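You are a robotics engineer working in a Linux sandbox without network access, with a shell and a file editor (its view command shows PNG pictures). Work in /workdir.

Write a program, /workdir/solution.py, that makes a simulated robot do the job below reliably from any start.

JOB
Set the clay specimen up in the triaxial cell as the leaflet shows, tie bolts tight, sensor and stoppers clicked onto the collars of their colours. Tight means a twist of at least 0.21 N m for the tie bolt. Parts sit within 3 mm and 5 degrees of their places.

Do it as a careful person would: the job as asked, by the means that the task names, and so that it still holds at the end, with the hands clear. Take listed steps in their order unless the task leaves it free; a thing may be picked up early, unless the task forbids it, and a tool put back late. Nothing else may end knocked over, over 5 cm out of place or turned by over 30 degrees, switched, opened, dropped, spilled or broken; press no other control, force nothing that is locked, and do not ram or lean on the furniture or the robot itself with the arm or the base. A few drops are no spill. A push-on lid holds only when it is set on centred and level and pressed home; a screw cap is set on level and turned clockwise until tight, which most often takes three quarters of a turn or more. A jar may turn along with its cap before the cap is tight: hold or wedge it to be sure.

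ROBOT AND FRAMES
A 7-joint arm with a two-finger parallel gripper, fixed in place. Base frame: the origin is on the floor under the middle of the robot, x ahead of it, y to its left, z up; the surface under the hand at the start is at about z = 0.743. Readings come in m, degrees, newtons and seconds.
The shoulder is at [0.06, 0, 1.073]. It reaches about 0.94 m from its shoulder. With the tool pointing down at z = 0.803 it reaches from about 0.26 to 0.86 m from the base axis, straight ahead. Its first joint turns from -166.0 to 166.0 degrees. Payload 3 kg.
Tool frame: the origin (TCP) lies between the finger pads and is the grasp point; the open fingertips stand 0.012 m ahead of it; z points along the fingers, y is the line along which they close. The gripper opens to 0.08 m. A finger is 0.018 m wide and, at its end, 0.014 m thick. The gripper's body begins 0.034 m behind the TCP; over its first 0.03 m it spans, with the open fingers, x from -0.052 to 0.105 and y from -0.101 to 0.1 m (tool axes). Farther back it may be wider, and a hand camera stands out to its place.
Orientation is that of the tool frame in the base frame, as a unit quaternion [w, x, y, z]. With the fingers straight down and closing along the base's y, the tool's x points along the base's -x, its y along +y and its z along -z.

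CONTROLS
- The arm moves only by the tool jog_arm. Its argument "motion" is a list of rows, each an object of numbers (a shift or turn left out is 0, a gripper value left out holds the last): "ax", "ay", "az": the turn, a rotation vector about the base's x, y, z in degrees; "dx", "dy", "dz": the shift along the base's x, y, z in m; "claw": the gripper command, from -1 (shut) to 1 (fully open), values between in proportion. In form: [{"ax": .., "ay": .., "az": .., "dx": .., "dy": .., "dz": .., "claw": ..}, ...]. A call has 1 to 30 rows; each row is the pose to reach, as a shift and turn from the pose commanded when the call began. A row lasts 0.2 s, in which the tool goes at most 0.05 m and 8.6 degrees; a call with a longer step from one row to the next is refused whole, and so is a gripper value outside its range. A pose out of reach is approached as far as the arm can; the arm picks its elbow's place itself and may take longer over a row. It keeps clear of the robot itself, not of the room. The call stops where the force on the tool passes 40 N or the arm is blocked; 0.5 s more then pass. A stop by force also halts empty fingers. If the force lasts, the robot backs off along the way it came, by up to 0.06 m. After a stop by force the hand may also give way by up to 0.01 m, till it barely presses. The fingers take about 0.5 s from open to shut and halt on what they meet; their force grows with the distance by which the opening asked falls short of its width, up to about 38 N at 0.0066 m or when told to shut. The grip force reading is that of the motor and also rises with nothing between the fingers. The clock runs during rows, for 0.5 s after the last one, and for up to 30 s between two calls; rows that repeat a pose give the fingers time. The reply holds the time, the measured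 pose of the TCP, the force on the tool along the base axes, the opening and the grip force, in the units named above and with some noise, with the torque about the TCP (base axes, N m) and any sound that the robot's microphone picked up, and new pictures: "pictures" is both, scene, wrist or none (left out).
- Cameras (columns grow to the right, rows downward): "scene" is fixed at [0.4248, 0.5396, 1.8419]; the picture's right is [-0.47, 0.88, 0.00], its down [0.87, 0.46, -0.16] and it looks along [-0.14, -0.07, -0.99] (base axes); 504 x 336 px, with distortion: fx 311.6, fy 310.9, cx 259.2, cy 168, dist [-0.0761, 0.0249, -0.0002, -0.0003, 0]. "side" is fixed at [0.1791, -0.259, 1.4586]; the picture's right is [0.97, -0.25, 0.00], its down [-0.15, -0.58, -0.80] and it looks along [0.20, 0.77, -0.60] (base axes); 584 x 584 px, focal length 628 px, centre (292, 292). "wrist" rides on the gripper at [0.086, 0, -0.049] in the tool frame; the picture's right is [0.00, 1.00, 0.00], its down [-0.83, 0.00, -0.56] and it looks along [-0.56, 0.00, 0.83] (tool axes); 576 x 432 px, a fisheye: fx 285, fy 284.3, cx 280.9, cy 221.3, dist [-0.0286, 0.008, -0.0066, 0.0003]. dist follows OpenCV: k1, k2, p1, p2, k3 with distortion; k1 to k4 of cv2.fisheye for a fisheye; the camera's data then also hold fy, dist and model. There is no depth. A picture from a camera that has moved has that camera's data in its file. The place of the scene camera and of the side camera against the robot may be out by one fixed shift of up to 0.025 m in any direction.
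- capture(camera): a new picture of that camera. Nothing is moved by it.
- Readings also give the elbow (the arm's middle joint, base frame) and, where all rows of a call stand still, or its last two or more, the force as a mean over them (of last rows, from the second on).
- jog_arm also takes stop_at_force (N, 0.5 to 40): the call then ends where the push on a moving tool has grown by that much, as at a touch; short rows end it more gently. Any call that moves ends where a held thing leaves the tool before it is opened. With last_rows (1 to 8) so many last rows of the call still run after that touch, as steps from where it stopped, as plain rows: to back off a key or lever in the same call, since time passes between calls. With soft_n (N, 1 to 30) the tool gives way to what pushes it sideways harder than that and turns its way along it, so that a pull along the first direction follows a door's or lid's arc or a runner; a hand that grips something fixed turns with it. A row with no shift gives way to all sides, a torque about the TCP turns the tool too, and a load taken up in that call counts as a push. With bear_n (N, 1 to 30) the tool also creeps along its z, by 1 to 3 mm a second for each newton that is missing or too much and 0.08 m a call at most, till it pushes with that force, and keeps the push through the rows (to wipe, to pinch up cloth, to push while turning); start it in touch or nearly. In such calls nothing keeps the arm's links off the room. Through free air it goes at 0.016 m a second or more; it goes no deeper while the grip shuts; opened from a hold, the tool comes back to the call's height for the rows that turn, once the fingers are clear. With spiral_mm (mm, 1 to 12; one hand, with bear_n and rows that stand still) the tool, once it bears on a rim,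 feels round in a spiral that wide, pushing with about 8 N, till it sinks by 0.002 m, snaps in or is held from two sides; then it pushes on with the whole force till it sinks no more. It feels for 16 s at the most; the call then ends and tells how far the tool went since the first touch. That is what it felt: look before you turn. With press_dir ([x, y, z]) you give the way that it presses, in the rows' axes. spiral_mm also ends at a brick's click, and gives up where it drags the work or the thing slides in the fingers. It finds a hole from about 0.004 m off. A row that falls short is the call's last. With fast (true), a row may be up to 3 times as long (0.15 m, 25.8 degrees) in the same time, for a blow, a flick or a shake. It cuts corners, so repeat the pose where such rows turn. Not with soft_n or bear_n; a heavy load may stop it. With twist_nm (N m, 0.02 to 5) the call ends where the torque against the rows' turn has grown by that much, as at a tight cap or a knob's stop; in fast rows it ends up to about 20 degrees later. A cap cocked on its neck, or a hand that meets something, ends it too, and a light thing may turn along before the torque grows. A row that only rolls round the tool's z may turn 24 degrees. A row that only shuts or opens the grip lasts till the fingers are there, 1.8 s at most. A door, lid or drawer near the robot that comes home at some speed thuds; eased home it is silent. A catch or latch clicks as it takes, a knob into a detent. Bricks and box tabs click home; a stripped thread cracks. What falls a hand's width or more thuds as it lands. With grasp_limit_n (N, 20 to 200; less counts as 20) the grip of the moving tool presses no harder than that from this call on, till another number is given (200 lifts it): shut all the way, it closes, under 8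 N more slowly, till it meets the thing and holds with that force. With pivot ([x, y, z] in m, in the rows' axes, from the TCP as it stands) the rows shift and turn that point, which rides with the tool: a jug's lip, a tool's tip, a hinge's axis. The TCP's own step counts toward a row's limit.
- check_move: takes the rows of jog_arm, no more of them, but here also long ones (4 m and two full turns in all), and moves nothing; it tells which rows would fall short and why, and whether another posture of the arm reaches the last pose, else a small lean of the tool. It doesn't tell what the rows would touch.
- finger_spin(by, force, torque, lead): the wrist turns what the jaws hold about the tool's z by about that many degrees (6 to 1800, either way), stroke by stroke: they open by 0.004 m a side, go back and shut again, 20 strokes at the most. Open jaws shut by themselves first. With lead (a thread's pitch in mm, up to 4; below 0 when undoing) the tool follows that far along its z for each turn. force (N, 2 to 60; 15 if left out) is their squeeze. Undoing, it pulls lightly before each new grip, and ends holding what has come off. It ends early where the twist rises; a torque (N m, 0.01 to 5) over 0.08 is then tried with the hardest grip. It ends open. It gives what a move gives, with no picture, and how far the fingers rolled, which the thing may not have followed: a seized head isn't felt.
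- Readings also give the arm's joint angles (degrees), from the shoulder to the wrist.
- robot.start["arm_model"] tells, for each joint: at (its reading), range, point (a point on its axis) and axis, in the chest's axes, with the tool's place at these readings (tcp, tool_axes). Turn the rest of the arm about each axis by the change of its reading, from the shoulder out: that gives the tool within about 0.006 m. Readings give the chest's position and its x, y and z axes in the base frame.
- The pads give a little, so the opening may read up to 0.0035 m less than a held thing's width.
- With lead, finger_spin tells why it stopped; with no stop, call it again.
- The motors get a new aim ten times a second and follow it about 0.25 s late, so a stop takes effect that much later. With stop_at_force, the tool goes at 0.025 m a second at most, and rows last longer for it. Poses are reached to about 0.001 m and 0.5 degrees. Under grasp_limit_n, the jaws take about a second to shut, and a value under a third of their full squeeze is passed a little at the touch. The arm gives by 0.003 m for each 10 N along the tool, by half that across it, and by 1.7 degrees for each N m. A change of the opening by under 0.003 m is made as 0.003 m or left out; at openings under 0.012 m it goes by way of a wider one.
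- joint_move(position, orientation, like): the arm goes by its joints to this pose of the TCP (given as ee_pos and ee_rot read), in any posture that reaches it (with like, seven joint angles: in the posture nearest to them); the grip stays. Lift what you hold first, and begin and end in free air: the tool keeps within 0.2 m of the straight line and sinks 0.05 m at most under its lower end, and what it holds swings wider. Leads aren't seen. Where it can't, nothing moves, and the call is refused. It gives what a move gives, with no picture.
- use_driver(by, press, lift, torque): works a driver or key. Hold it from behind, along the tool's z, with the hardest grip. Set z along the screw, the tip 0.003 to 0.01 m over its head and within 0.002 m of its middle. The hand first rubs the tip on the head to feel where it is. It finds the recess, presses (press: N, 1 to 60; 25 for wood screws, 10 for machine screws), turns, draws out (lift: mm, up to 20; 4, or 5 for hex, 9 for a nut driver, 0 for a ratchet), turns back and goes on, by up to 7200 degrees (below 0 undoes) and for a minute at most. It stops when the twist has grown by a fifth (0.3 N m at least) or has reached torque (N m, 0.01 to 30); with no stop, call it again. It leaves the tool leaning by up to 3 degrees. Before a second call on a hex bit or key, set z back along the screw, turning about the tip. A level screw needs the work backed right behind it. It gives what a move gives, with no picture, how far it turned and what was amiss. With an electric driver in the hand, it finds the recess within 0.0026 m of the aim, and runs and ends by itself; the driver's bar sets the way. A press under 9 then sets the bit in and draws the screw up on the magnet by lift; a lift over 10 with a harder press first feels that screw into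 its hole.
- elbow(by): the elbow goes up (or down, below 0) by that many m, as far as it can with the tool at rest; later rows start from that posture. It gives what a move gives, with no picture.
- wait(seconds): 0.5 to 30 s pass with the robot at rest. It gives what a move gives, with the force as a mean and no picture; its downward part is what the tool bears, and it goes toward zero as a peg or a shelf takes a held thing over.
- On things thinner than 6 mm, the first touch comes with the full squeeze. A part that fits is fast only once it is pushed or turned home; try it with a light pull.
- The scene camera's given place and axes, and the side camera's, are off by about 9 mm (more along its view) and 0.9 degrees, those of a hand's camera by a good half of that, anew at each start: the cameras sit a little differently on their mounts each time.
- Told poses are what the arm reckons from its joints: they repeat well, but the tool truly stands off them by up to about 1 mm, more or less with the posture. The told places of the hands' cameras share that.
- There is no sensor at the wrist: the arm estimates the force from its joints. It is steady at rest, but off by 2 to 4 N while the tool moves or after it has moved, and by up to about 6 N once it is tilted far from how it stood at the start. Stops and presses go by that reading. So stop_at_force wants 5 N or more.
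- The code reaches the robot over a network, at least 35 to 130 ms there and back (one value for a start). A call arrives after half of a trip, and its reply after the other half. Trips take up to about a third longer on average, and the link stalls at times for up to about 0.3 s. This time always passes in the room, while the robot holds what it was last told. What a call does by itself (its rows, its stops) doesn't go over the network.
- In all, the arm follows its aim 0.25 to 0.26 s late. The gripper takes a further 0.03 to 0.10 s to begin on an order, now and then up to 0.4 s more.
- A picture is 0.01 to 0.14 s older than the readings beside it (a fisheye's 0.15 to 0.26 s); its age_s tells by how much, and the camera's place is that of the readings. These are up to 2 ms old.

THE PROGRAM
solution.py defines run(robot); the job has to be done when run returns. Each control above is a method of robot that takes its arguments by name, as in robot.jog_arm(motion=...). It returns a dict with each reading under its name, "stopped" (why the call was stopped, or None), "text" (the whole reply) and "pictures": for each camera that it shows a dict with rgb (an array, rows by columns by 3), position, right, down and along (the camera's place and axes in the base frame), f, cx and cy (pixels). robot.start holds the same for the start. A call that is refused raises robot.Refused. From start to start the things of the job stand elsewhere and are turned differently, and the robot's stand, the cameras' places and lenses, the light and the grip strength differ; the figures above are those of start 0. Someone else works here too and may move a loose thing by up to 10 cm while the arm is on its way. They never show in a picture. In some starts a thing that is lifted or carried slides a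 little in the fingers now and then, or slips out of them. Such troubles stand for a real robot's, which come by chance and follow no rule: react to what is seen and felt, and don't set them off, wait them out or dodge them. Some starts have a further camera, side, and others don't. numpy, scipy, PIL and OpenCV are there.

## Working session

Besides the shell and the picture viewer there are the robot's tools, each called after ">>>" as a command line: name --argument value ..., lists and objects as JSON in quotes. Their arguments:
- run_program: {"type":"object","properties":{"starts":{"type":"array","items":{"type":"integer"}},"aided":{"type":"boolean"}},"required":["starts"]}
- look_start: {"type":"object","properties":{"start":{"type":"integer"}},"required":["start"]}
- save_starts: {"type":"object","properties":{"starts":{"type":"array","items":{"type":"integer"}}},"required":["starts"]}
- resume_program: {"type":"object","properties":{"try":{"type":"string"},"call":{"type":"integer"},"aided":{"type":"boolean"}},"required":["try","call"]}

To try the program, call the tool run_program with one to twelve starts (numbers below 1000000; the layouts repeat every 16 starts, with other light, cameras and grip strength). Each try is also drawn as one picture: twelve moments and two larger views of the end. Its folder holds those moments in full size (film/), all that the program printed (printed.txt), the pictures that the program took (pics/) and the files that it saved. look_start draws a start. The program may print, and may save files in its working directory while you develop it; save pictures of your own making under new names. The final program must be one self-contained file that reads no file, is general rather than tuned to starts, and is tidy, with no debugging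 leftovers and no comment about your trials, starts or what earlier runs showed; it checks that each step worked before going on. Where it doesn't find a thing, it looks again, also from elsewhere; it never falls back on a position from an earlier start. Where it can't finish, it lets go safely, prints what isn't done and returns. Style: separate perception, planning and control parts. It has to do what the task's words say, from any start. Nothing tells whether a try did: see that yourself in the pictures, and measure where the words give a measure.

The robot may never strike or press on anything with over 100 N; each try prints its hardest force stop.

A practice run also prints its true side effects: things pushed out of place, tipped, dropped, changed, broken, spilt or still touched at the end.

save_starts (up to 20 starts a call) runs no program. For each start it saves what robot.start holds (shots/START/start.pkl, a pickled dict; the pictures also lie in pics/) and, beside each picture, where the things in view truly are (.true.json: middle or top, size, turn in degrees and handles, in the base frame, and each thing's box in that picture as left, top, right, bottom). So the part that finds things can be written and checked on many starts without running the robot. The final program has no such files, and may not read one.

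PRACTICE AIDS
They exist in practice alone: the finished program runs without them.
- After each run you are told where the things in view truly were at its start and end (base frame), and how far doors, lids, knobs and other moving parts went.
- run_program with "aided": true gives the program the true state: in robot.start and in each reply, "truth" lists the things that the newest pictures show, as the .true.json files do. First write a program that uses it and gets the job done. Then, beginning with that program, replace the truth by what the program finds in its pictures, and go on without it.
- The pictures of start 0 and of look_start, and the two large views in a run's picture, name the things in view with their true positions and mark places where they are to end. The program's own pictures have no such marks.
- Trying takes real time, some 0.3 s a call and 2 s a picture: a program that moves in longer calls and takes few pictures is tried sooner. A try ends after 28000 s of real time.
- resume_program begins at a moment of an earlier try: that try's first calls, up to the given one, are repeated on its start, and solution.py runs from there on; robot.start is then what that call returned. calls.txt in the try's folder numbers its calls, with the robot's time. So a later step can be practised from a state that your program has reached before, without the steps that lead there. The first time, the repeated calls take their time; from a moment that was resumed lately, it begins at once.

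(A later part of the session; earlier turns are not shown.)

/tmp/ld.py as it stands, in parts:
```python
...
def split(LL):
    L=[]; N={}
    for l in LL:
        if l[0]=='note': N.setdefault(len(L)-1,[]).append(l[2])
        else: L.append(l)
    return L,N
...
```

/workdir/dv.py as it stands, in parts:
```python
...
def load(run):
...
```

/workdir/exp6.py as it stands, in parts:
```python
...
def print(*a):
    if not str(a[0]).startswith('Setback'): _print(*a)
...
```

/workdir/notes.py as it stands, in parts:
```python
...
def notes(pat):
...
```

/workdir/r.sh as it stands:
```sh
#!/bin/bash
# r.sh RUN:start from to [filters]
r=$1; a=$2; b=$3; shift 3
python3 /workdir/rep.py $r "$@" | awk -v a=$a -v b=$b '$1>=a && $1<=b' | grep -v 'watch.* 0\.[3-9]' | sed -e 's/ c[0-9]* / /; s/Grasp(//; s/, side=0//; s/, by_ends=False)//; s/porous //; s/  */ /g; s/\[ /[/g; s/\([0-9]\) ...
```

```bash
cd /workdir && cat ed.py e.sh /tmp/ld.py; ls runs/035_start92 runs/035_start94; cat runs/035_start92/printed.txt; cat runs/035_start94/printed.txt; grep -c . runs/035_start92/calls.txt
```

```text
import glob
def sub(f,old,new,n=1):
    f=glob.glob(f'/workdir/src/{f}*.py')[0]; s=open(f).read()
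    assert s.count(old)>=1 and (n==0 or s.count(old)==n),(f,old,s.count(old))
    open(f,'w').write(s.replace(old,new))
def block(f,start,end,new):
    f=glob.glob(f'/workdir/src/{f}*.py')[0]; s=open(f).read()
    assert s.count(start)==1,(start,s.count(start))
    a=s.index(start); b=len(s) if end is None else s.index(end,a+1)
    open(f,'w').write(s[:a]+new+s[b:])
#!/bin/bash
# e.sh RUN:start from to [kinds]: compact episode listing
r=$1; a=$2; b=$3; shift 3
W=400 /workdir/r.sh $r $a $b ${@:-search confirm pick gap setback seat watch} | grep -v 'STOP' | sed -E 's/, by_ends=False//; s/, shift=\(0, 0, 0\)//; s/, roll=0(.0)?//; s/, skew=0(.0)?//; s/np.float64//g; s/(yaw=\(?-?[0-9]+)\.[0-9]+/\1/; s/, cost=[0-9.]*\)?//; s/setback .* in the /SB /' | cut -c1-${W:-130}
exec(open('/workdir/replay.py').read())
src=open('/workdir/rec.py').read(); exec(src[src.index('def _dump'):])
def split(LL):
    L=[]; N={}
    for l in LL:
        if l[0]=='note': N.setdefault(len(L)-1,[]).append(l[2])
        else: L.append(l)
    return L,N
MID={'porous disc':3.15,'clay specimen':38,'top platen':8,'cell wall':65,'cell head':21,'tie bolt':88,'loading piston':44.5,'steel ball':8,'blue stopper':19,'red stopper':19,'pressure sensor':26}
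def terr(name,T,truth):
    tn=next(k for k in MID if k in name); c=apply(T,[0,0,MID[tn]*MM]); xs=[x for x in truth if x['name']==tn]
    if not xs: return np.full(3,np.nan)
    x=min(xs,key=lambda x:np.linalg.norm(c-x['centre'])); tc=np.array(x['centre'])
    if tn=='cell head': tc=tc-0.0095*direction(x['yaw']+90)
    return (c-tc)/MM
def session(d,step=-1):
    """job restored at a 'step' note, calls, notes"""
    LL=load(d if '/' in d else 'runs/'+d); L,N=split(LL); j=Job(Fake(LL,0)) if L[0][2].get('pictures') else None
    if j is None:
        LL[0][2]['pictures']=L[1][2]['pictures']; j=Job(Fake(LL,0))
    st=[(c,n) for c,ns in N.items() for n in ns if n[0]=='step']
    c,n=st[step] if step<0 else [x for x in st if x[0]<=step][-1]
    P=_restore(j,n[3][0]); return j,j.scene,P,L,N
def wrist_calls(L): return [c for c,l in enumerate(L) if c and isinstance(l[2],dict) and 'wrist' in (l[2].get('pictures') or {})]
def truepose(x):
    tn=x['name']; R=turn(z=x['yaw'])
    if 45<x['tilt']<135: R=turn(z=x['yaw']+180)@turn(y=90)
    c=np.array(x['centre'])
    if tn=='cell head': c=c-0.0095*direction(x['yaw']+90)
    return pose(c,R)@pose([0,0,-MID[tn]*MM])
def episodes(word,pat='*'):
    for f in sorted(glob.glob('/tmp/C/%s.pkl'%pat)):
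        for e in pickle.load(open(f,'rb')):
            picks=[m for _,_,ms in e['calls'] for m in ms if m[0]=='pick']
            if picks and word in picks[0][1]:
                for _,r,_ in e['calls']:
                    for p in (r.get('pictures') or {}).values(): p['rgb']=cv2.imdecode(p['rgb'],1)
                e['name']=picks[0][1]; yield e
_J=[]
def scene_of(e):
    if not _J: _J.append(session('016_start0',-1)[0] if 0 else Job(type('R',(),{'start':pickle.load(open('/workdir/shots/0/start.pkl','rb'))})()))
    P=_restore(_J[0],e['state']); return _J[0].scene,P
def true_of(name,near,truth):
    tn=next(k for k in MID if k in name); return min([x for x in truth if x['name']==tn],key=lambda x:np.linalg.norm(near-x['centre']),default=None)
def dropped(pat='*',word=''):
    import os
    for f in sorted(glob.glob('/tmp/D/%s.pkl'%pat)):
        e=pickle.load(open(f,'rb'))
        if not any(w in e['name'] for w in word.split(',')): continue
        S,P=scene_of(e); part=P[e['name']]
        if part.pose is not None or S.held or not e['calls'] or S.base.pose is None: continue
        calls=[r for r in e['calls'][:3] if 'wrist' in r['pictures']]
        for r in calls:
            for p in r['pictures'].values(): p['rgb']=cv2.imdecode(p['rgb'],1)
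        views=[mkview(S,r) for r in calls]
        tn=next(k for k in MID if k in part.name)
        tr=[x for r in calls[::-1] for x in r.get('truth') or [] if x['name']==tn and not any(o is not part and tn in o.name and o.pose is not None and np.linalg.norm(terr(o.name,o.pose,[x]))<12 for o in S.parts)]
        yield os.path.basename(f)[1:-4],S,part,views,true_of(part.name,e['T'][:3,3],tr)
runs/035_start92:
calls.txt
film
film.png
pics
printed.txt
solution.py

runs/035_start94:
calls.txt
film
film.png
pics
printed.txt
solution.py
Setback while trying to set the red stopper in: the red stopper slipped out of the fingers.
Setback while trying to check the cell: the red stopper was not found.
Setback while trying to check the cell: the red stopper was not found.
Setback while trying to check the cell: the red stopper was not found.
Setback while trying to check the cell: the red stopper was not found.
Setback while trying to check the cell: the red stopper was not found.
Setback while trying to check the cell: the red stopper was not found.
Setback while trying to check the cell: the red stopper was not found.
Setback while trying to check the cell: the red stopper was not found.
Gave up: 8 tries to check the cell failed.
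Not done: check the cell; set the red stopper in.
Setback while trying to set the lower porous disc in: the lower porous disc slipped out of the fingers.
Setback while trying to set the blue stopper in: the blue stopper had left its place.
Setback while trying to set the blue stopper in: the blue stopper slipped out of the fingers.
Setback while trying to set the red stopper in: the red stopper slipped out of the fingers.
The cell is set up.
946
```

```bash
cd /workdir && cat src/g_plan.py
```

```text
# ======================================================================================
# Planning
# ======================================================================================

FREE = 25 * MM  # the clearance at which the hand counts as in free air
TIGHT = 14 * MM
AMPLE = 40 * MM
PLAY = 12 * MM  # how much wider than a part the fingers are on their way to and from it
PAD_REACH = 10  # mm: how far ahead of the TCP a part can still be held
MOST_LEAN = 60.0  # of the hand
PITCHES = (0, 10, -10, 20, -20, 30, -30, 40, -48, -52)  # of the hand at a grasp
MOST_DEAD_ENDS = 30  # so many stances without a way out end a search
JOINT_MARGIN = 6.0
MAST = (-0.17, 0.18)  # the pole on the robot's own stand
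LEAST_BEND = 30.0  # of the elbow: the arm is at full stretch just under this


class Kinematics:
    """The arm's joints, from the robot's own description. Postures come in rows of seven."""

    def __init__(self, start):
        model = start["arm_model"]
        chest = pose(start["chest position"], np.array(start["chest axes"]).T)
        self.zero = np.array(model["at"], float)
        self.low, self.high = np.array(model["range"], float).T
        self.low[3] = max(self.low[3], LEAST_BEND)
        self.middle = (self.low + self.high) / 2
        self.points = apply(chest, model["point"])
        self.axes = unit(np.array(model["axis"]) @ chest[:3, :3].T)
        self.crosses = np.cross(np.eye(3), self.axes[:, None])
        tool_axes = Rotation.from_matrix(np.array(model["tool_axes"]).T).as_matrix()
        self.tool = chest @ pose(model["tcp"], tool_axes)
        self.shoulder = self.points[0]

    def forward(self, postures):
        """The tool's rotation and place, and a point on each joint's axis with that axis."""
        R, p = np.tile(np.eye(3), (len(postures), 1, 1)), 0.0
        points, axes = np.empty((2, len(postures), 7, 3))
        for i, K in enumerate(self.crosses):
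            points[:, i], axes[:, i] = R @ self.points[i] + p, R @ self.axes[i]
            change = np.radians(postures[:, i] - self.zero[i])[:, None, None]
            R = R @ (np.eye(3) + np.sin(change) * K + (1 - np.cos(change)) * (K @ K))
            p = points[:, i] - R @ self.points[i]
        return R @ self.tool[:3, :3], R @ self.tool[:3, 3] + p, points, axes

    def tool_pose(self, joints):
        R, p, _, _ = self.forward(joints[None])
        return pose(p[0], R[0])

    def links(self, joints):
        """The middles and radii of balls that cover the wrist and the forearm."""
        _, _, (points,), (axes,) = self.forward(joints[None])
        shares = grid([0, 0.15, 0.3, 0.45, 0.6, 0.8, 1], [-1, 0, 1])
        sideways = 0.072 * shares[:, 1:] * (1 - shares[:, :1]) * axes[5]
        return points[5] + shares[:, :1] * (points[3] - points[5]) + sideways, 0.062 + 0.05 * shares[:, 0]

    def bearing(self, point):
        return heading(np.asarray(point)[:2] - self.shoulder[:2])

    def margin(self, postures):
        return np.minimum(postures - self.low, self.high - postures).min(-1)

    def mast_gap(self, postures):
        points = self.forward(postures)[2]
        elbow = np.stack([points[:, 2], points[:, 3], (points[:, 3] + points[:, 4]) / 2], axis=1)
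        return np.linalg.norm(elbow[..., :2] - MAST, axis=2).min(1)

    def solve(self, goal, seeds):
        """The postures near the seeds that reach the goal, clear of the joints' ends and the mast."""
        postures = np.array(seeds, float)
        for _ in range(25):
            R, p, points, axes = self.forward(postures)
            twist = 0.5 * np.cross(R, goal[:3, :3], axis=-2).sum(-1)
            error = np.c_[goal[:3, 3] - p, 0.3 * twist]
            there = np.linalg.norm(error, axis=1) < 3e-4
            if there.all():
                break
            J = np.concatenate([np.cross(axes, p[:, None] - points), 0.3 * axes], axis=2)
            step = np.degrees(J @ np.linalg.solve(J.swapaxes(1, 2) @ J + 1e-4 * np.eye(6), error[..., None]))[..., 0]
            step *= 25.0 / np.maximum(np.abs(step).max(1, keepdims=True), 25.0)
            postures = self.middle + wrap(postures + step - self.middle)
        return postures[there & (self.mast_gap(postures) > 0.17) & (self.margin(postures) > JOINT_MARGIN)]

    def follow(self, goal, joints):
        """The posture that the arm comes to on a short way from these joints, or None."""
        return next(iter(self.solve(goal, [joints])), None)

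    def strain(self, joints):
        return abs(joints[2]) / 40 + abs(joints[4]) / 120 + max(0.0, 25 - self.margin(joints)) / 10

    def postures(self, goal):
        """The postures that reach the goal, the easiest first."""
        bearing = self.bearing(apply(goal, (0, 0, -0.2)))
        roll = bearing - heading(goal[:3, 1]) + 90
        seeds = [(bearing - 0.6 * swing, 35, swing, 100, twist, 45, roll - twist)
                 for swing in (0, 35, -35) for twist in (0, 70, -70, 135, -135)]
        return sorted((joints for joints in self.solve(goal, seeds) if abs(joints[2]) < 75), key=self.strain)


@functools.cache
def finger_skin(gap):
    return Shape(*fingers(gap)).skin(5 * MM)


class Room:
    """The things to keep clear of, for one gap of the fingers and perhaps a load in them."""

    BODY = Shape(*PALM, *WRIST).skin(12 * MM)

    def __init__(self, arm, floor, things, gap, load=None):
        self.arm, self.floor = arm, floor
        self.things = [(shape, inverse(T), apply(T, shape.middle)) for shape, T in things]
        self.tips = finger_skin(round(gap, 3))
        self.loaded = load is not None
        self.load = load if self.loaded else self.tips

    def gap(self, points, radii=0.0):
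        radii = np.broadcast_to(radii, len(points))
        least = min(AMPLE, (points[:, 2] - radii).min() - self.floor)
        for shape, back, middle in self.things:
            near = np.linalg.norm(points - middle, axis=1) - radii < shape.radius + max(least, 0)
            if near.any():
                least = min(least, (shape.gap_to(apply(back, points[near])) - radii[near]).min())
        return float(least)

    def finger_clearance(self, tool):
        return self.gap(apply(tool, self.tips))

    def body_clearance(self, tool, joints=None):
        body = self.gap(apply(tool, self.BODY))
        return body if joints is None else min(body, self.gap(*self.arm.links(joints)))

    def clearances(self, tool, joints):
        return np.array([self.body_clearance(tool, joints), self.finger_clearance(tool),
                         self.gap(apply(tool, self.load))])


@dataclass
class Stance:
    """A pose of the tool with the posture for it."""

    tool: np.ndarray
    joints: np.ndarray
    cost: float = 0.0  # how awkward it is


@dataclass
class Grasp:
    """How the hand is held to take a part: across it, at one side of its rim, or by its ends."""

    yaw: float
    pitch: float
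    hold: float  # mm along the part's axis
    side: int = 0
    by_ends: bool = False
    shift: tuple = (0, 0, 0)  # mm: toward the yaw, sideways and up
    roll: float = 0.0  # a lean to the side
    skew: float = 0.0  # a turn against the part, which is then pinched between the edges of the pads
    cost: float = 0.0

    def rotation(self, T):
        """The hand's rotation for a part at T; it is set square to one that does not stand upright."""
        R = hand_rotation(self.yaw, self.pitch)
        along = T[:3, 2] * (T[:3, 2] @ R[:, 1])
        square = aligning(R[:, 1], along if self.by_ends else R[:, 1] - along) @ R
        return turn(z=self.skew) @ square @ turn(x=self.roll)

    def slant(self, T):
        """How far the hand will lean when it holds the part upright."""
        return angle_between(self.rotation(T)[:, 2], -T[:3, 2])


class Planner:
    """Chooses grasps, viewpoints and the ways between them. It moves nothing."""

    def __init__(self, start, scene):
        self.arm, self.scene = Kinematics(start), scene
        self.variety = 0  # grows with each setback, so that a step is not tried the same way again
        self.dice = np.random.default_rng(0)

    def whim(self):
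        return self.variety * self.dice.random()

    def room(self, gap, without=None, grip=None):
        """The room round the hand; with a grip, the part left out is the load."""
        load = None if grip is None else apply(grip, without.shape.points)
        return Room(self.arm, self.scene.floor, self.scene.known(without), gap, load)

    def inward(self, tool):
        return -direction(self.arm.bearing(tool[:3, 3]))

    # ---- ways

    def way_out(self, stance, room):
        """The stance in free air at the end of a straight way from this one, or None."""
        first = room.clearances(stance.tool, stance.joints)
        if first.min() >= FREE:
            return stance
        back, inward = -stance.tool[:3, 2], self.inward(stance.tool)
        ways = [UP, back, UP + 0.5 * inward, UP + 2 * inward]
        ways += [UP + slope * direction(angle) for slope in (0.6, 0.2, 2) for angle in range(0, 360, 45)]
        for longest, way in itertools.product((0.065, 0.3) if room.loaded else (0.3,), unit(np.array(ways))):
            joints = stance.joints
            for length in np.arange(0.01, longest, 0.01):
                tool = shifted(stance.tool, length * way)
                joints = self.arm.follow(tool, joints)
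                if joints is None:
                    break
                gaps = room.clearances(tool, joints)
                if (gaps < np.minimum(first, 5 * MM) - 0.7 * MM).any():
                    break
                if gaps.min() >= FREE:
                    return Stance(tool, joints)
        return None

    def stopovers(self, stance):
        """The stance's posture, and postures over it: straight up, drawn in, or raised by the shoulder."""
        stops = [stance.joints]
        for height in self.scene.bench + np.array([0.08, 0.12, 0.16, 0.2, 0.28, 0.34, 0.39, 0.44, 0.52]):
            if height > stance.tool[2, 3]:
                tools = [shifted(at_height(stance.tool, height), pull * self.inward(stance.tool))
                         for pull in (0.0, 0.06, 0.12, 0.2)]
                stops += [joints for tool in tools for joints in self.arm.solve(tool, [stance.joints])][:3]
        return stops + [stance.joints - by * np.array([0, 1, 0, 0.2, 0, 0, 0]) for by in (12, 24, 36)]

    def leg(self, start, end):
        """The postures from one to another, a short swing apart. A load keeps to the straight line, over the bench."""
        postures = np.linspace(start, end, int(np.abs(end - start)[:6].max() / (30 if self.scene.held else 40)) + 2)
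        turns, places = self.arm.forward(postures)[:2]
        if self.scene.held:
            for i, place in enumerate(np.linspace(places[0], places[-1], len(places))):
                postures[i] = next(iter(self.arm.solve(pose(place, turns[i]), [postures[i]])), postures[i])
        return postures

    def leg_clearance(self, leg, room):
        """The least clearance on a leg; its first and last steps may be a little tighter."""
        postures = np.vstack([np.linspace(a, b, int(np.abs(b - a).max() / 2) + 3) for a, b in zip(leg, leg[1:])])
        off_mast = self.arm.mast_gap(postures)
        if off_mast.min() < min(off_mast[0], 0.17) - 0.03 or self.arm.margin(leg[-1]) < 0:
            return 0.0
        least = AMPLE
        for step in sorted(range(len(postures)), key=lambda step: step % 8):
            gap = room.clearances(self.arm.tool_pose(postures[step]), postures[step]).min()
            least = min(least, gap / (0.7 if min(step, len(postures) - 1 - step) < 4 else 1))
            if least < TIGHT:
                break
        return least

    def hazard(self, places, steps):
        """How badly a load may fare if it falls on a way: from a height, off the bench, or behind the cell."""
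        points = np.linspace(places[:-1], places[1:], 9).reshape(-1, 3)
        behind = ramp(apply(inverse(self.scene.base.pose), points)[:, 1], -0.02, 0.05) * self.scene.held.rolls
        return np.average(3 * points[:, 2] + 0.3 * self.scene.brink(points) ** 2 + 0.8 * behind,
                          weights=np.tile(steps + 1e-6, 9))

    def route(self, start, end, room):
        """The postures to swing through between two stances in free air."""
        def length(way):
            turns, places = self.arm.forward(np.array(way))[:2]
            steps = np.linalg.norm(np.diff(places, axis=0), axis=1)
            leans = sum(map(angle_between, turns[:-1, :, 2], turns[1:, :, 2]))
            return steps.sum() + leans / 100 + (self.hazard(places, steps) if room.loaded else 0.0)

        @functools.cache
        def clearance(a, b):
            return self.leg_clearance(self.leg(np.array(a), np.array(b)), room)

        ways = sorted(([start.joints, up, down, end.joints]
                       for up, down in itertools.product(self.stopovers(start), self.stopovers(end))), key=length)
        for wanted, way in itertools.product((FREE, TIGHT), ways):
            legs = [(a, b) for a, b in zip(way, way[1:]) if a is not b]
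            if all(clearance(tuple(a), tuple(b)) >= wanted for a, b in legs[-1:] + legs[:-1]):
                return [joints for a, b in legs for joints in self.leg(a, b)[1:]]
        raise Failure("there is no clear way for the hand")

    # ---- viewpoints

    def viewpoint(self, point, yaw, pitch, away, room, hidden_by=()):
        """A stance in free air from which the camera sees the point, as near the wish as can be."""
        changes = itertools.product(range(-180, 180, 15), (0, 10, 20, 30, -10), (0, 0.04, 0.08, 0.15), (0, 12, 24))
        scales = np.array([30, 10, 0.05, 12])
        changes = sorted(changes, key=lambda change: (np.abs(change) / scales).sum() + self.whim())
        for more_yaw, more_pitch, farther, aside in changes[:900]:
            R = hand_rotation(yaw + more_yaw, pitch + more_pitch)
            sight = R @ self.scene.mount[:3, :3] @ turn(x=aside)[:, 2]
            eye = point - (away + farther) * sight
            tool = pose(eye - R @ self.scene.mount[:3, 3], R)
            if room.clearances(tool, None).min() < FREE or is_hidden(point[None], eye, hidden_by)[0]:
                continue
            for joints in self.arm.postures(tool)[:1]:
                if self.arm.strain(joints) < 2.5 and room.body_clearance(tool, joints) >= FREE:
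                    return Stance(tool, joints)
        return None

    # ---- grasps

    def cramp(self, tool, room, rise):
        """A cost for how tight the hand's place is, there and on its way up; infinite if it hits."""
        tools = [raised(tool, height) for height in np.linspace(0, rise, int(rise / 0.04) + 2)]
        tips = min(room.finger_clearance(T) for T in tools)
        body = min(room.body_clearance(T) for T in tools) if tips > 0.5 * MM else 0
        return np.inf if body < 1.5 * MM else 20 * MM / body + 1.5 * MM / tips

    def stance(self, tool, empty, loaded, rise):
        """A stance at the tool pose that the hand can reach and leave both empty and loaded."""
        for joints in self.arm.postures(tool)[:4]:
            above = self.arm.follow(raised(tool, rise), joints)
            if (above is not None and empty.gap(*self.arm.links(joints)) > 8 * MM
                    and self.way_out(Stance(tool, joints), empty)
                    and self.way_out(Stance(raised(tool, rise), above), loaded)):
                return Stance(tool, joints)
        return None

    def ranked(self, options, part, rise):
        """Of (cost, tool, part's pose), those that leave the hand room, cheapest first, as (whole cost, number)."""
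        queue = [(option[0] + self.whim(), number, 0) for number, option in enumerate(options)]
        heapq.heapify(queue)
        while queue:
            cost, number, stage = heapq.heappop(queue)
            _, tool, T = options[number]
            gap = span(part, inverse(tool) @ T) + PLAY
            if stage == 0:
                upright = angle_between(tool[:3, 2], -UP) < MOST_LEAN
                cost += self.cramp(tool, self.room(gap, part), rise) if upright else np.inf
            elif stage == 1:
                cost += min(map(self.arm.strain, self.arm.postures(tool)), default=np.inf)
            elif Room(self.arm, self.scene.floor, [(part.shape, T)], gap).clearances(tool, None).min() > 0.5 * MM:
                yield cost, number
            if stage < 2 and np.isfinite(cost):
                heapq.heappush(queue, (cost, number, stage + 1))

    def best_stances(self, options, part, rise):
        """Of (cost, tool, part's pose), the stances that work, cheapest first, each with its number.

        With no rise, the part is not carried.
        """
        others, dead_ends = self.scene.known(part), 0
        room = functools.partial(Room, self.arm, self.scene.floor)
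        for cost, number in self.ranked(options, part, rise):
            _, tool, T = options[number]
            grip = inverse(tool) @ T
            empty = room(others + [(part.shape, T)], span(part, grip) + PLAY)
            loaded = room(others, span(part, grip), apply(grip, part.shape.points)) if rise else empty
            if stance := self.stance(tool, empty, loaded, rise):
                yield Stance(tool, stance.joints, cost), number
            elif (dead_ends := dead_ends + 1) == MOST_DEAD_ENDS:
                return

    def grasp_pose(self, part, grasp):
        R = grasp.rotation(part.pose)
        offset = R @ (0, grasp.side * part.rim, -part.depth) + turn(z=grasp.yaw) @ grasp.shift
        tool = pose(apply(part.pose, grasp.hold * MM * UP) + offset * MM, R)
        return self.off_bench(part, tool, inverse(tool) @ part.pose)

    def off_bench(self, part, tool, grip):
        """The tool's pose, raised till the fingertips clear the bench: shut, and open if the pads still reach."""
        shut, opened = (self.scene.bench + 1.5 * MM - apply(tool, finger_skin(gap))[:, 2].min()
                        for gap in (0, round(span(part, grip) + PLAY, 3)))
        return raised(tool, max(0.0, shut, min(opened, (PAD_REACH - part.depth) * MM)))

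    def takings(self, part, grasps, lift):
        """Stances for taking the part, the best first, each with its grasp."""
        bearing = self.arm.bearing(part.pose[:3, 3])
        options = [(grasp.cost + abs(wrap(grasp.yaw - bearing)) / 360, self.grasp_pose(part, grasp), part.pose)
                   for grasp in grasps]
        return ((stance, grasps[number]) for stance, number in self.best_stances(options, part, lift))

    def settings(self, part, grip, places, rise):
        """Stances for setting the held part at the places, the best first, each with its place."""
        tools = [self.off_bench(part, place @ inverse(grip), grip) for place in places]
        options = [(0.0, tool, tool @ grip) for tool in tools]
        return ((stance, places[number]) for stance, number in self.best_stances(options, part, rise))

    def seating(self, part, grip):
        return next(self.settings(part, grip, self.scene.seats(part), part.rise * MM), None)

    def taking_for_seat(self, part):
        """A stance and a grasp with which the part can also be set on its seat, or None."""
        tried = set()
        for stance, grasp in self.takings(part, raising_grasps(part), self.scene.lift(part, part.carrier)):
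            likeness = grasp.pitch, grasp.side, round(grasp.yaw) % (360 / len(part.turns)), round(grasp.cost)
            if likeness not in tried and self.seating(part, inverse(stance.tool) @ part.pose):
                return stance, grasp
            tried.add(likeness)
        return None

    def taking(self, part):
        """A stance and a grasp that suit the part's seat, or else for putting it down elsewhere; or None."""
        plan = self.taking_for_seat(part)
        if not plan and part.reversible and is_lying(part.pose):
            part.pose = flipped(part, part.pose)
            plan = self.taking_for_seat(part)
        return plan or self.taking_aside(part, plain_grasps)

    def taking_aside(self, part, grasps):
        return next(self.takings(part, grasps(part), self.scene.lift(part, part.carrier)), None)

    def screwing(self, bolt):
        """A stance for turning a tie bolt. The hand leans a little only where it does not reach otherwise."""
        for pitch in (0, 2, 4, 6, 9):
            for stance, _ in self.takings(bolt, [Grasp(yaw, pitch, bolt.hold) for yaw in range(0, 360, 15)], 0.0):
                return stance
        raise Failure(f"the hand has no room at the {bolt.name}")

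    # ---- making room

    def will_be_hemmed_in(self, part):
        """Whether the growing cell will leave the hand no room at the part."""
        with self.scene.at_turn_of(part):
            return flat_distance(part.pose, self.scene.base.pose) < 0.2 and not self.taking(part)

    def hems_in(self, other, part, grasps):
        with self.scene.supposing({other: raised(other.pose, -1.0)}):
            return bool(self.taking_aside(part, grasps))

    def first_movable(self, parts):
        plans = ((part, self.taking_aside(part, plain_grasps)) for part in parts)
        return next(((part, *plan) for part, plan in plans if plan), None)

    def next_pick(self, part):
        """What to take at a part's turn, as (part, stance, grasp): itself or one that has to make room; or None."""
        part = ([part] + self.scene.on_top_of(part))[-1]
        loose = sorted((other for other in self.scene.parts if other.carrier is None and other is not part),
                       key=lambda other: distance(other.pose, part.pose))
        if plan := self.taking(part):
            return self.first_movable(filter(self.will_be_hemmed_in, loose)) or (part, *plan)
        if pick := self.first_movable(other for other in loose if self.hems_in(other, part, plain_grasps)):
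            return pick
        if plan := self.taking_aside(part, slight_grasps):
            return part, *plan
        return self.first_movable(other for other in loose[:3] if self.hems_in(other, part, slight_grasps))

    def free_spots(self, part):
        """Spots on the bench, the roomiest and handiest first."""
        scene = self.scene
        low, high = scene.worktop()
        spots = apply(scene.base.pose, grid(np.arange(low[0], high[0], 0.02), np.arange(low[1], high[1], 0.02), [0]))
        off_cell = np.linalg.norm(spots - scene.base.pose[:3, 3], axis=1) - 0.12
        room = np.minimum(scene.gaps(spots + 8 * MM * UP), off_cell)
        costs = (0.4 / np.maximum(room - part.shape.radius / 2, MM) + 2 * scene.brink(spots)
                 + np.abs(np.linalg.norm((spots - self.arm.shoulder)[:, :2], axis=1) - 0.55) / 0.1
                 + np.linalg.norm(spots - part.last_seen[:3, 3], axis=1) / 0.3)
        chosen = []
        for spot in spots[np.argsort(costs + [self.whim() for _ in costs])]:
            if all(np.linalg.norm(spot - other) > 0.05 for other in chosen):
                chosen.append(spot)
        return chosen[:10]

    def cost_of_place(self, part, place):
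        """How awkward a part will be to take from there; infinite if it hems in one that comes before it."""
        scene = self.scene
        with scene.supposing({part: place}):
            with scene.at_turn_of(part):
                plan = self.taking_for_seat(part)
            sooner = [other for other in scene.before(part)
                      if not other.seated and flat_distance(other.pose, place) < 0.45]
            return plan[0].cost if plan and (part.length < 60 or all(map(self.taking, sooner))) else np.inf

    def nesting(self, part, grip):
        """A stance and a place in the holder for the held part, or None."""
        places = [nest @ pose(rotation=turn(z=yaw)) for nest in self.scene.nests(part) for yaw in part.turns]
        return next(self.settings(part, grip, places, self.scene.lift(part, self.scene.holder)), None)

    def is_free(self, part, place):
        """Whether a part would rest there clear of all else, with its foot well on the bench."""
        return (self.scene.gaps(apply(place, part.shape.points)).min() > 10 * MM
                and self.scene.brink(place[:3, 3]) < 1.3)

    def parking(self, part, grip):
        """A stance and a free place on the bench for the held part, or None. It is stood up if it can be."""
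        plans = []
        for lying, spot in itertools.product((False, True)[part.shape is BOLT:], self.free_spots(part)):
            places = [shifted(rest, spot) for rest in parked_poses(part, grip, lying)]
            settings = self.settings(part, grip, [place for place in places if self.is_free(part, place)], LOW_LIFT)
            plans += [(stance.cost + self.cost_of_place(part, place), stance, place)
                      for stance, place in itertools.islice(settings, 12 if lying else 1)]
            if any(np.isfinite(plan[0]) for plan in plans):
                break
        return min(plans, key=lambda plan: plan[0])[1:] if plans else None


def parked_poses(part, grip, lying):
    """The poses over a place in which a held part may be let go. One held upside down or on edge tips the last bit."""
    if not lying:
        return [pose(rotation=turn(z=yaw)) for yaw in range(0, 360, 30)]
    rest = rests(part, True)[0] @ pose(rotation=turn(z=-heading(grip[2])))
    tip = 21 * (grip[2, 2] > 0.55) if part.rolls else 35
    rest = turned_about(rest, apply(rest, bulk(part).middle), turn(y=tip))
    return [pose(rotation=turn(z=yaw)) @ rest for yaw in range(0, 360, 20)]


def plain_grasps(part):
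    """The grasps for moving a part: from above if it lies, or else as nearly along its axis as can be."""
    T, sides = part.pose, (1, -1) if part.rim else (0,)
    if not is_lying(T):
        yaws = (tilt(T) > 8) * heading(T[:3, 2]) + np.arange(0, 360, 15)
        on_its_cap = tilt(T) > 90  # then it is taken aslant, to be laid down
        pitches, most = ((20, 30, 40, -48, -52), 180) if on_its_cap else (PITCHES, 45)
        return by_slant([Grasp(yaw, pitch, part.hold, side)
                         for yaw, pitch, side in itertools.product(yaws, pitches, sides)], T, most)
    yaw, holds = heading(T[:3, 2]), [waist[0] for waist in part.waists] + [part.hold]
    grasps = [Grasp(yaw + angle, pitch, hold, side, cost=abs(pitch) / 10 + holds.index(hold))
              for angle, pitch, hold, side in itertools.product((0, 180), PITCHES, holds, sides)]
    return grasps + [Grasp(yaw + angle, pitch, part.length / 2, by_ends=True, cost=abs(pitch) / 10 + 1)
                     for angle, pitch in itertools.product((90, 270), PITCHES) if part.rolls and part.length < 60]


def by_slant(grasps, T, most):
    slants = [grasp.slant(T) for grasp in grasps]
    return [replace(grasp, cost=slant / 10) for grasp, slant in zip(grasps, slants) if slant < most]


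def raising_grasps(part):
    """The grasps for standing a part up: a lying one is taken aslant, and the hand then leans the other way."""
    return by_slant([grasp for grasp in plain_grasps(part) if grasp.hold == part.hold], part.pose, 45)


def slight_grasps(part):
    """The grasps for a part that lies close beside something: with the edges of the pads, leaning, or askew."""
    shifts = np.vstack([grid([0, 4, -4, 7, -7], [0, 4, -4], [0]), grid([0, 4, -4], [0], [3.5, 6.5])])
    grasps = []
    for grasp in plain_grasps(part):
        skews = (0, 20, -20, 40, -40) if is_lying(part.pose) and abs(grasp.pitch) < 25 and not grasp.by_ends else (0,)
        grasps += [replace(grasp, shift=shift, cost=grasp.cost + np.abs(shift).sum() / 3)
                   for shift in shifts if part.depth + shift[2] < PAD_REACH]
        turns = [*itertools.product((0, 11, -11), skews)] + [(18, 0), (-18, 0)] * is_lying(part.pose)
        grasps += [replace(grasp, roll=roll, skew=skew, cost=grasp.cost + (abs(roll) + abs(skew)) / 8)
                   for roll, skew in turns]
    return grasps


def sidesteps(tool):
    """The shifts at which to try a part that lands on an edge. Most lie along the camera's line of sight."""
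    steps = (1.7, 0), (3.4, 0), (1.7, 60), (1.7, 120), (5.1, 0), (3, 30), (3, 90), (3, 150)
    return [np.zeros(3)] + [far * MM * direction(heading(tool[:3, 1]) + angle + side)
                            for far, angle in steps for side in (90, -90)]
```

```bash
cd /workdir && head -c 1200 runs/035_start92/calls.txt; echo; grep -n 'grasp_limit' runs/035_start92/calls.txt | tail -3 | cut -c1-200; ls runs/035_start92/pics | tail -3
```

```text
1 1.0 s jog_arm
2 5.0 s joint_move
3 5.9 s jog_arm
4 9.4 s joint_move
5 10.4 s jog_arm
6 12.6 s joint_move
7 13.6 s jog_arm
8 15.6 s joint_move
9 17.4 s joint_move
10 18.3 s jog_arm
11 19.9 s joint_move
12 21.3 s joint_move
13 22.2 s jog_arm
14 24.3 s joint_move
15 25.3 s jog_arm
16 26.8 s joint_move
17 27.8 s jog_arm
18 30.0 s joint_move
19 32.0 s joint_move
20 33.0 s jog_arm
21 65.8 s joint_move
22 68.6 s joint_move
23 69.5 s jog_arm
24 72.0 s joint_move
25 73.0 s jog_arm
26 75.4 s joint_move
27 76.3 s jog_arm
28 78.8 s joint_move
29 79.7 s jog_arm
30 89.2 s joint_move
31 90.1 s jog_arm
32 92.6 s joint_move
33 93.5 s jog_arm
34 95.9 s joint_move
35 96.9 s jog_arm
36 99.3 s joint_move
37 100.3 s jog_arm
38 103.6 s joint_move
39 106.4 s joint_move
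40 107.4 s jog_arm
41 109.8 s joint_move
42 110.7 s jog_arm
43 113.1 s joint_move
44 114.1 s jog_arm
45 116.5 s joint_move
46 117.5 s jog_arm
47 125.2 s joint_move
48 126.1 s jog_arm
49 128.5 s joint_move
50 129.5 s jog_arm
51 131.9 s joint_move
52 132.8 s jog_arm
53 135.2 s joint_move
54 136.2 s jog_arm
55 141.3 s joint_move
56 142.2 s jog_arm
57 146.1 s joint_move
58 147.0 s jog_arm
59 149.3 s joint_move
60 150.2 s jog_arm
61 152.9 s jo
993_wrist.png
997_wrist.json
997_wrist.png
```

```bash
cd /workdir && cat > /tmp/v1.py <<'E'
import json,glob,os,numpy as np,sys
run=sys.argv[1]
fs=sorted(glob.glob(f'/workdir/runs/{run}/pics/*_wrist.json'),key=lambda f:int(os.path.basename(f).split('_')[0]))
print(len(fs)); p=json.load(open(fs[0])); print(p.keys())
a,b=int(sys.argv[2]),int(sys.argv[3])
for i,f in list(enumerate(fs))[a:b]:
    p=json.load(open(f)); print(i,os.path.basename(f)[:4],np.round(p['position'],3),np.round(p['along'],2))
E
python3 /tmp/v1.py 035_start92 222 250
```

```text
321
dict_keys(['position', 'right', 'down', 'along', 'f', 'cx', 'cy', 'fy', 'dist', 'model', 'age_s'])
222 760_ [-0.106  0.614  0.858] [ 0.22 -0.09 -0.97]
223 762_ [-0.106  0.613  0.873] [ 0.22 -0.09 -0.97]
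224 770_ [0.158 0.463 0.977] [-0.49 -0.02 -0.87]
225 773_ [0.099 0.358 0.976] [-0.26  0.41 -0.87]
226 775_ [-0.021  0.356  0.976] [ 0.23  0.43 -0.87]
227 777_ [-0.082  0.46   0.977] [ 0.49  0.02 -0.87]
228 780_ [0.125 0.462 1.148] [ 0.11  0.18 -0.98]
229 783_ [0.364 0.431 1.097] [-0.48  0.2  -0.86]
230 785_ [0.118 0.46  1.104] [-0.3   0.38 -0.87]
231 789_ [-0.208  0.617  1.134] [ 0.1   0.31 -0.94]
232 792_ [-0.07   0.527  1.134] [ 0.18  0.28 -0.94]
233 794_ [0.268 0.314 1.134] [ 0.18  0.28 -0.94]
234 796_ [0.438 0.208 1.134] [ 0.18  0.28 -0.94]
235 798_ [0.096 0.486 1.104] [ 0.48 -0.1  -0.87]
236 801_ [0.158 0.463 0.976] [-0.49 -0.02 -0.87]
237 804_ [0.1   0.358 0.976] [-0.26  0.41 -0.87]
238 806_ [-0.02   0.357  0.976] [ 0.22  0.43 -0.87]
239 808_ [-0.082  0.459  0.976] [ 0.49  0.03 -0.87]
240 811_ [0.108 0.478 1.148] [ 0.16  0.15 -0.98]
241 813_ [0.365 0.432 1.097] [-0.48  0.19 -0.86]
242 815_ [0.118 0.46  1.104] [-0.3   0.39 -0.87]
243 819_ [-0.207  0.616  1.134] [ 0.1   0.32 -0.94]
244 822_ [-0.07   0.527  1.134] [ 0.17  0.28 -0.94]
245 824_ [0.269 0.314 1.134] [ 0.18  0.28 -0.94]
246 826_ [0.438 0.209 1.134] [ 0.18  0.28 -0.94]
247 828_ [0.096 0.486 1.104] [ 0.48 -0.1  -0.87]
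248 831_ [0.153 0.494 0.976] [-0.47 -0.15 -0.87]
249 834_ [0.1   0.358 0.976] [-0.26  0.41 -0.87]
```

```bash
cd /workdir && sed -n 760,772p runs/035_start92/calls.txt; python3 - <<'E'
from PIL import Image
r='runs/035_start92/'
ims=[Image.open(r+'pics/%s_wrist.png'%n).convert('RGB').rotate(180) for n in (762,770,773,780)]
W=Image.new('RGB',(1152,864))
for i,m in enumerate(ims): W.paste(m,((i%2)*576,(i//2)*432))
W.save('tmp/a.png')
E
```

```text
760 1977.0 s joint_move
761 1978.6 s joint_move
762 1979.5 s jog_arm
763 1981.5 s joint_move
764 1982.4 s jog_arm
765 1984.7 s joint_move
766 1986.4 s jog_arm
767 1989.8 s joint_move
768 1990.9 s jog_arm
769 1997.9 s joint_move
770 1999.0 s joint_move
771 2000.0 s jog_arm
772 2003.0 s joint_move
```

View /workdir/tmp/a.png

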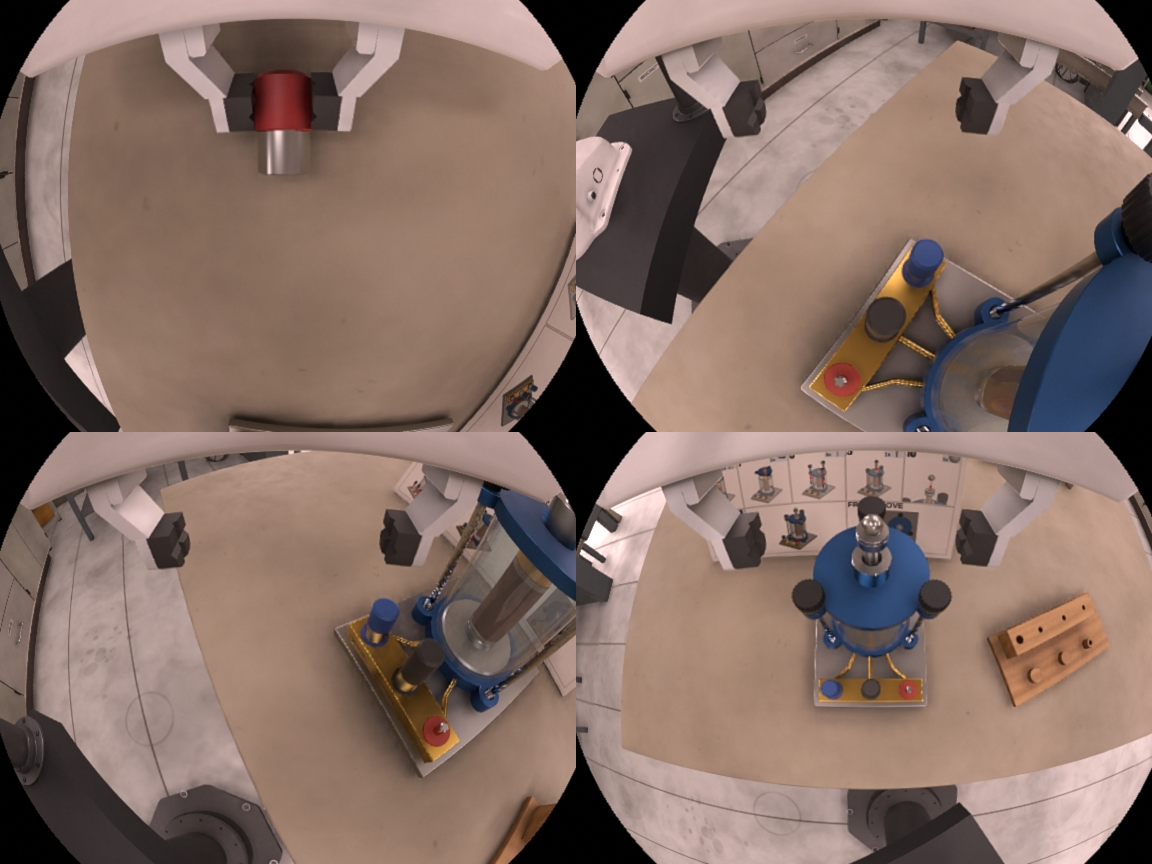

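```bash
cd /workdir && cat notes.py; cat > /tmp/v2.py <<'E'
exec(open('/workdir/notes.py').read())
import numpy as np
for pat in ('024*','028*','029*','030*'):
    r=notes(pat)
    items=r.items() if isinstance(r,dict) else r
    for it in items:
        name,N=it[0],it[1]
        o=[]
        for n in N:
            m=n if isinstance(n[0],str) else n[1]
            if m[0]=='press': o.append('%.1f/%dN'%(m[3][0],m[3][1][2]))
            if m[0]=='seat' and 'piston' in m[1]: o.append('seat %s'%m[3][1])
        print(name,*o)
E
timeout 500 python3 /tmp/v2.py
```

```text
# notes(runpattern) -> {dir: [(call, time, note)]} cached without pictures
import glob,os,pickle
def notes(pat):
    out={}
    os.makedirs('/tmp/N',exist_ok=True)
    for d in sorted(glob.glob('/workdir/runs/'+pat)):
        c='/tmp/N/'+os.path.basename(d)
        if not os.path.exists(c):
            if not os.path.exists(d+'/log.pkl'): continue
            L=[]; n=-1; t=0
            with open(d+'/log.pkl','rb') as f:
                while True:
                    try: k,kw,r=pickle.load(f)
                    except EOFError: break
                    if k=='note': L.append((n,t,r))
                    else:
                        n+=1
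                        if isinstance(r,dict): t=r['time_s']
            pickle.dump(L,open(c,'wb'))
        out[os.path.basename(d)]=pickle.load(open(c,'rb'))
    return outTraceback (most recent call last):
  File "/tmp/v2.py", line 11, in <module>
    if m[0]=='press': o.append('%.1f/%dN'%(m[3][0],m[3][1][2]))
       ~^^^
TypeError: 'float' object is not subscriptable
```

```bash
cd /workdir && sed -i 's/m=n if isinstance(n\[0\],str) else n\[1\]/m=n[2]/' /tmp/v2.py; timeout 500 python3 /tmp/v2.py | cut -c1-170
```

```text
Traceback (most recent call last):
  File "/tmp/v2.py", line 11, in <module>
    if m[0]=='press': o.append('%.1f/%dN'%(m[3][0],m[3][1][2]))
                               ~~~~~~~~~~^~~~~~~~~~~~~~~~~~~~~
TypeError: only length-1 arrays can be converted to Python scalars
```

```bash
cd /workdir && cat > /tmp/v2.py <<'E'
exec(open('/workdir/notes.py').read())
import numpy as np
for pat in ('028*','029*','030*'):
    for name,N in notes(pat).items():
        o=[]
        for n in N:
            m=n[2]
            if m[0]=='down' and 'piston' in m[1]: o.append('down %.1f'%m[3][0][2])
            if m[0]=='press': o.append('%.1f/%dN'%(np.ravel(m[3][0])[-1],m[3][1][2]))
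            if m[0]=='seat' and 'piston' in m[1]: o.append('seat %s'%m[3][1][2])
        print(name,*o)
E
timeout 500 python3 /tmp/v2.py | cut -c1-170
```

```text
028_start60
028_start61 down 3.8 0.0/9N seat -0.1
028_start62
028_start63 down 44.5 8.4/11N -0.1/14N seat -0.5
028_start64 down 44.2 9.3/9N -0.1/10N seat 0.2
028_start65 down 37.4 4.3/8N -0.0/9N seat -0.0
028_start66
028_start67 down 38.5 4.0/9N 0.4/10N 0.3/12N seat -0.1
029_start60 down 37.4 5.0/9N 0.5/10N 0.4/12N 0.3/13N seat -0.2
029_start62 down 44.4 4.5/8N 0.2/10N seat -0.4
029_start66 down 45.3 5.3/6N 0.5/8N 0.4/10N seat -0.2
029_start68 down 45.0 8.7/14N 1.0/16N -0.3/17N seat -0.3
029_start69 down 44.8 6.4/11N 0.3/13N seat 0.2
029_start70 down 44.3 9.2/18N -0.4/19N seat -0.3
029_start71 down 44.3 9.9/19N -0.8/21N seat -0.6
029_start72 down 44.2 9.1/16N 0.6/18N -0.6/18N seat 0.1
030_start60 down 43.7 4.7/7N 0.3/10N seat -0.3
030_start73 down 43.8 6.6/9N 0.2/11N seat 0.1
030_start74 down 44.1 7.4/12N -0.1/14N seat -0.1
030_start75 down 43.8 5.6/9N 0.0/9N seat -0.2
030_start76 down 44.1 6.1/10N -0.2/10N seat -0.2
030_start77 down 44.9 7.2/13N 0.7/12N 0.6/13N 0.5/17N 0.4/17N seat -0.2
030_start78 down 44.2 7.8/15N 0.6/17N -0.2/17N seat -0.1
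030_start79 down 44.1 5.1/9N 0.2/9N seat -0.5
```

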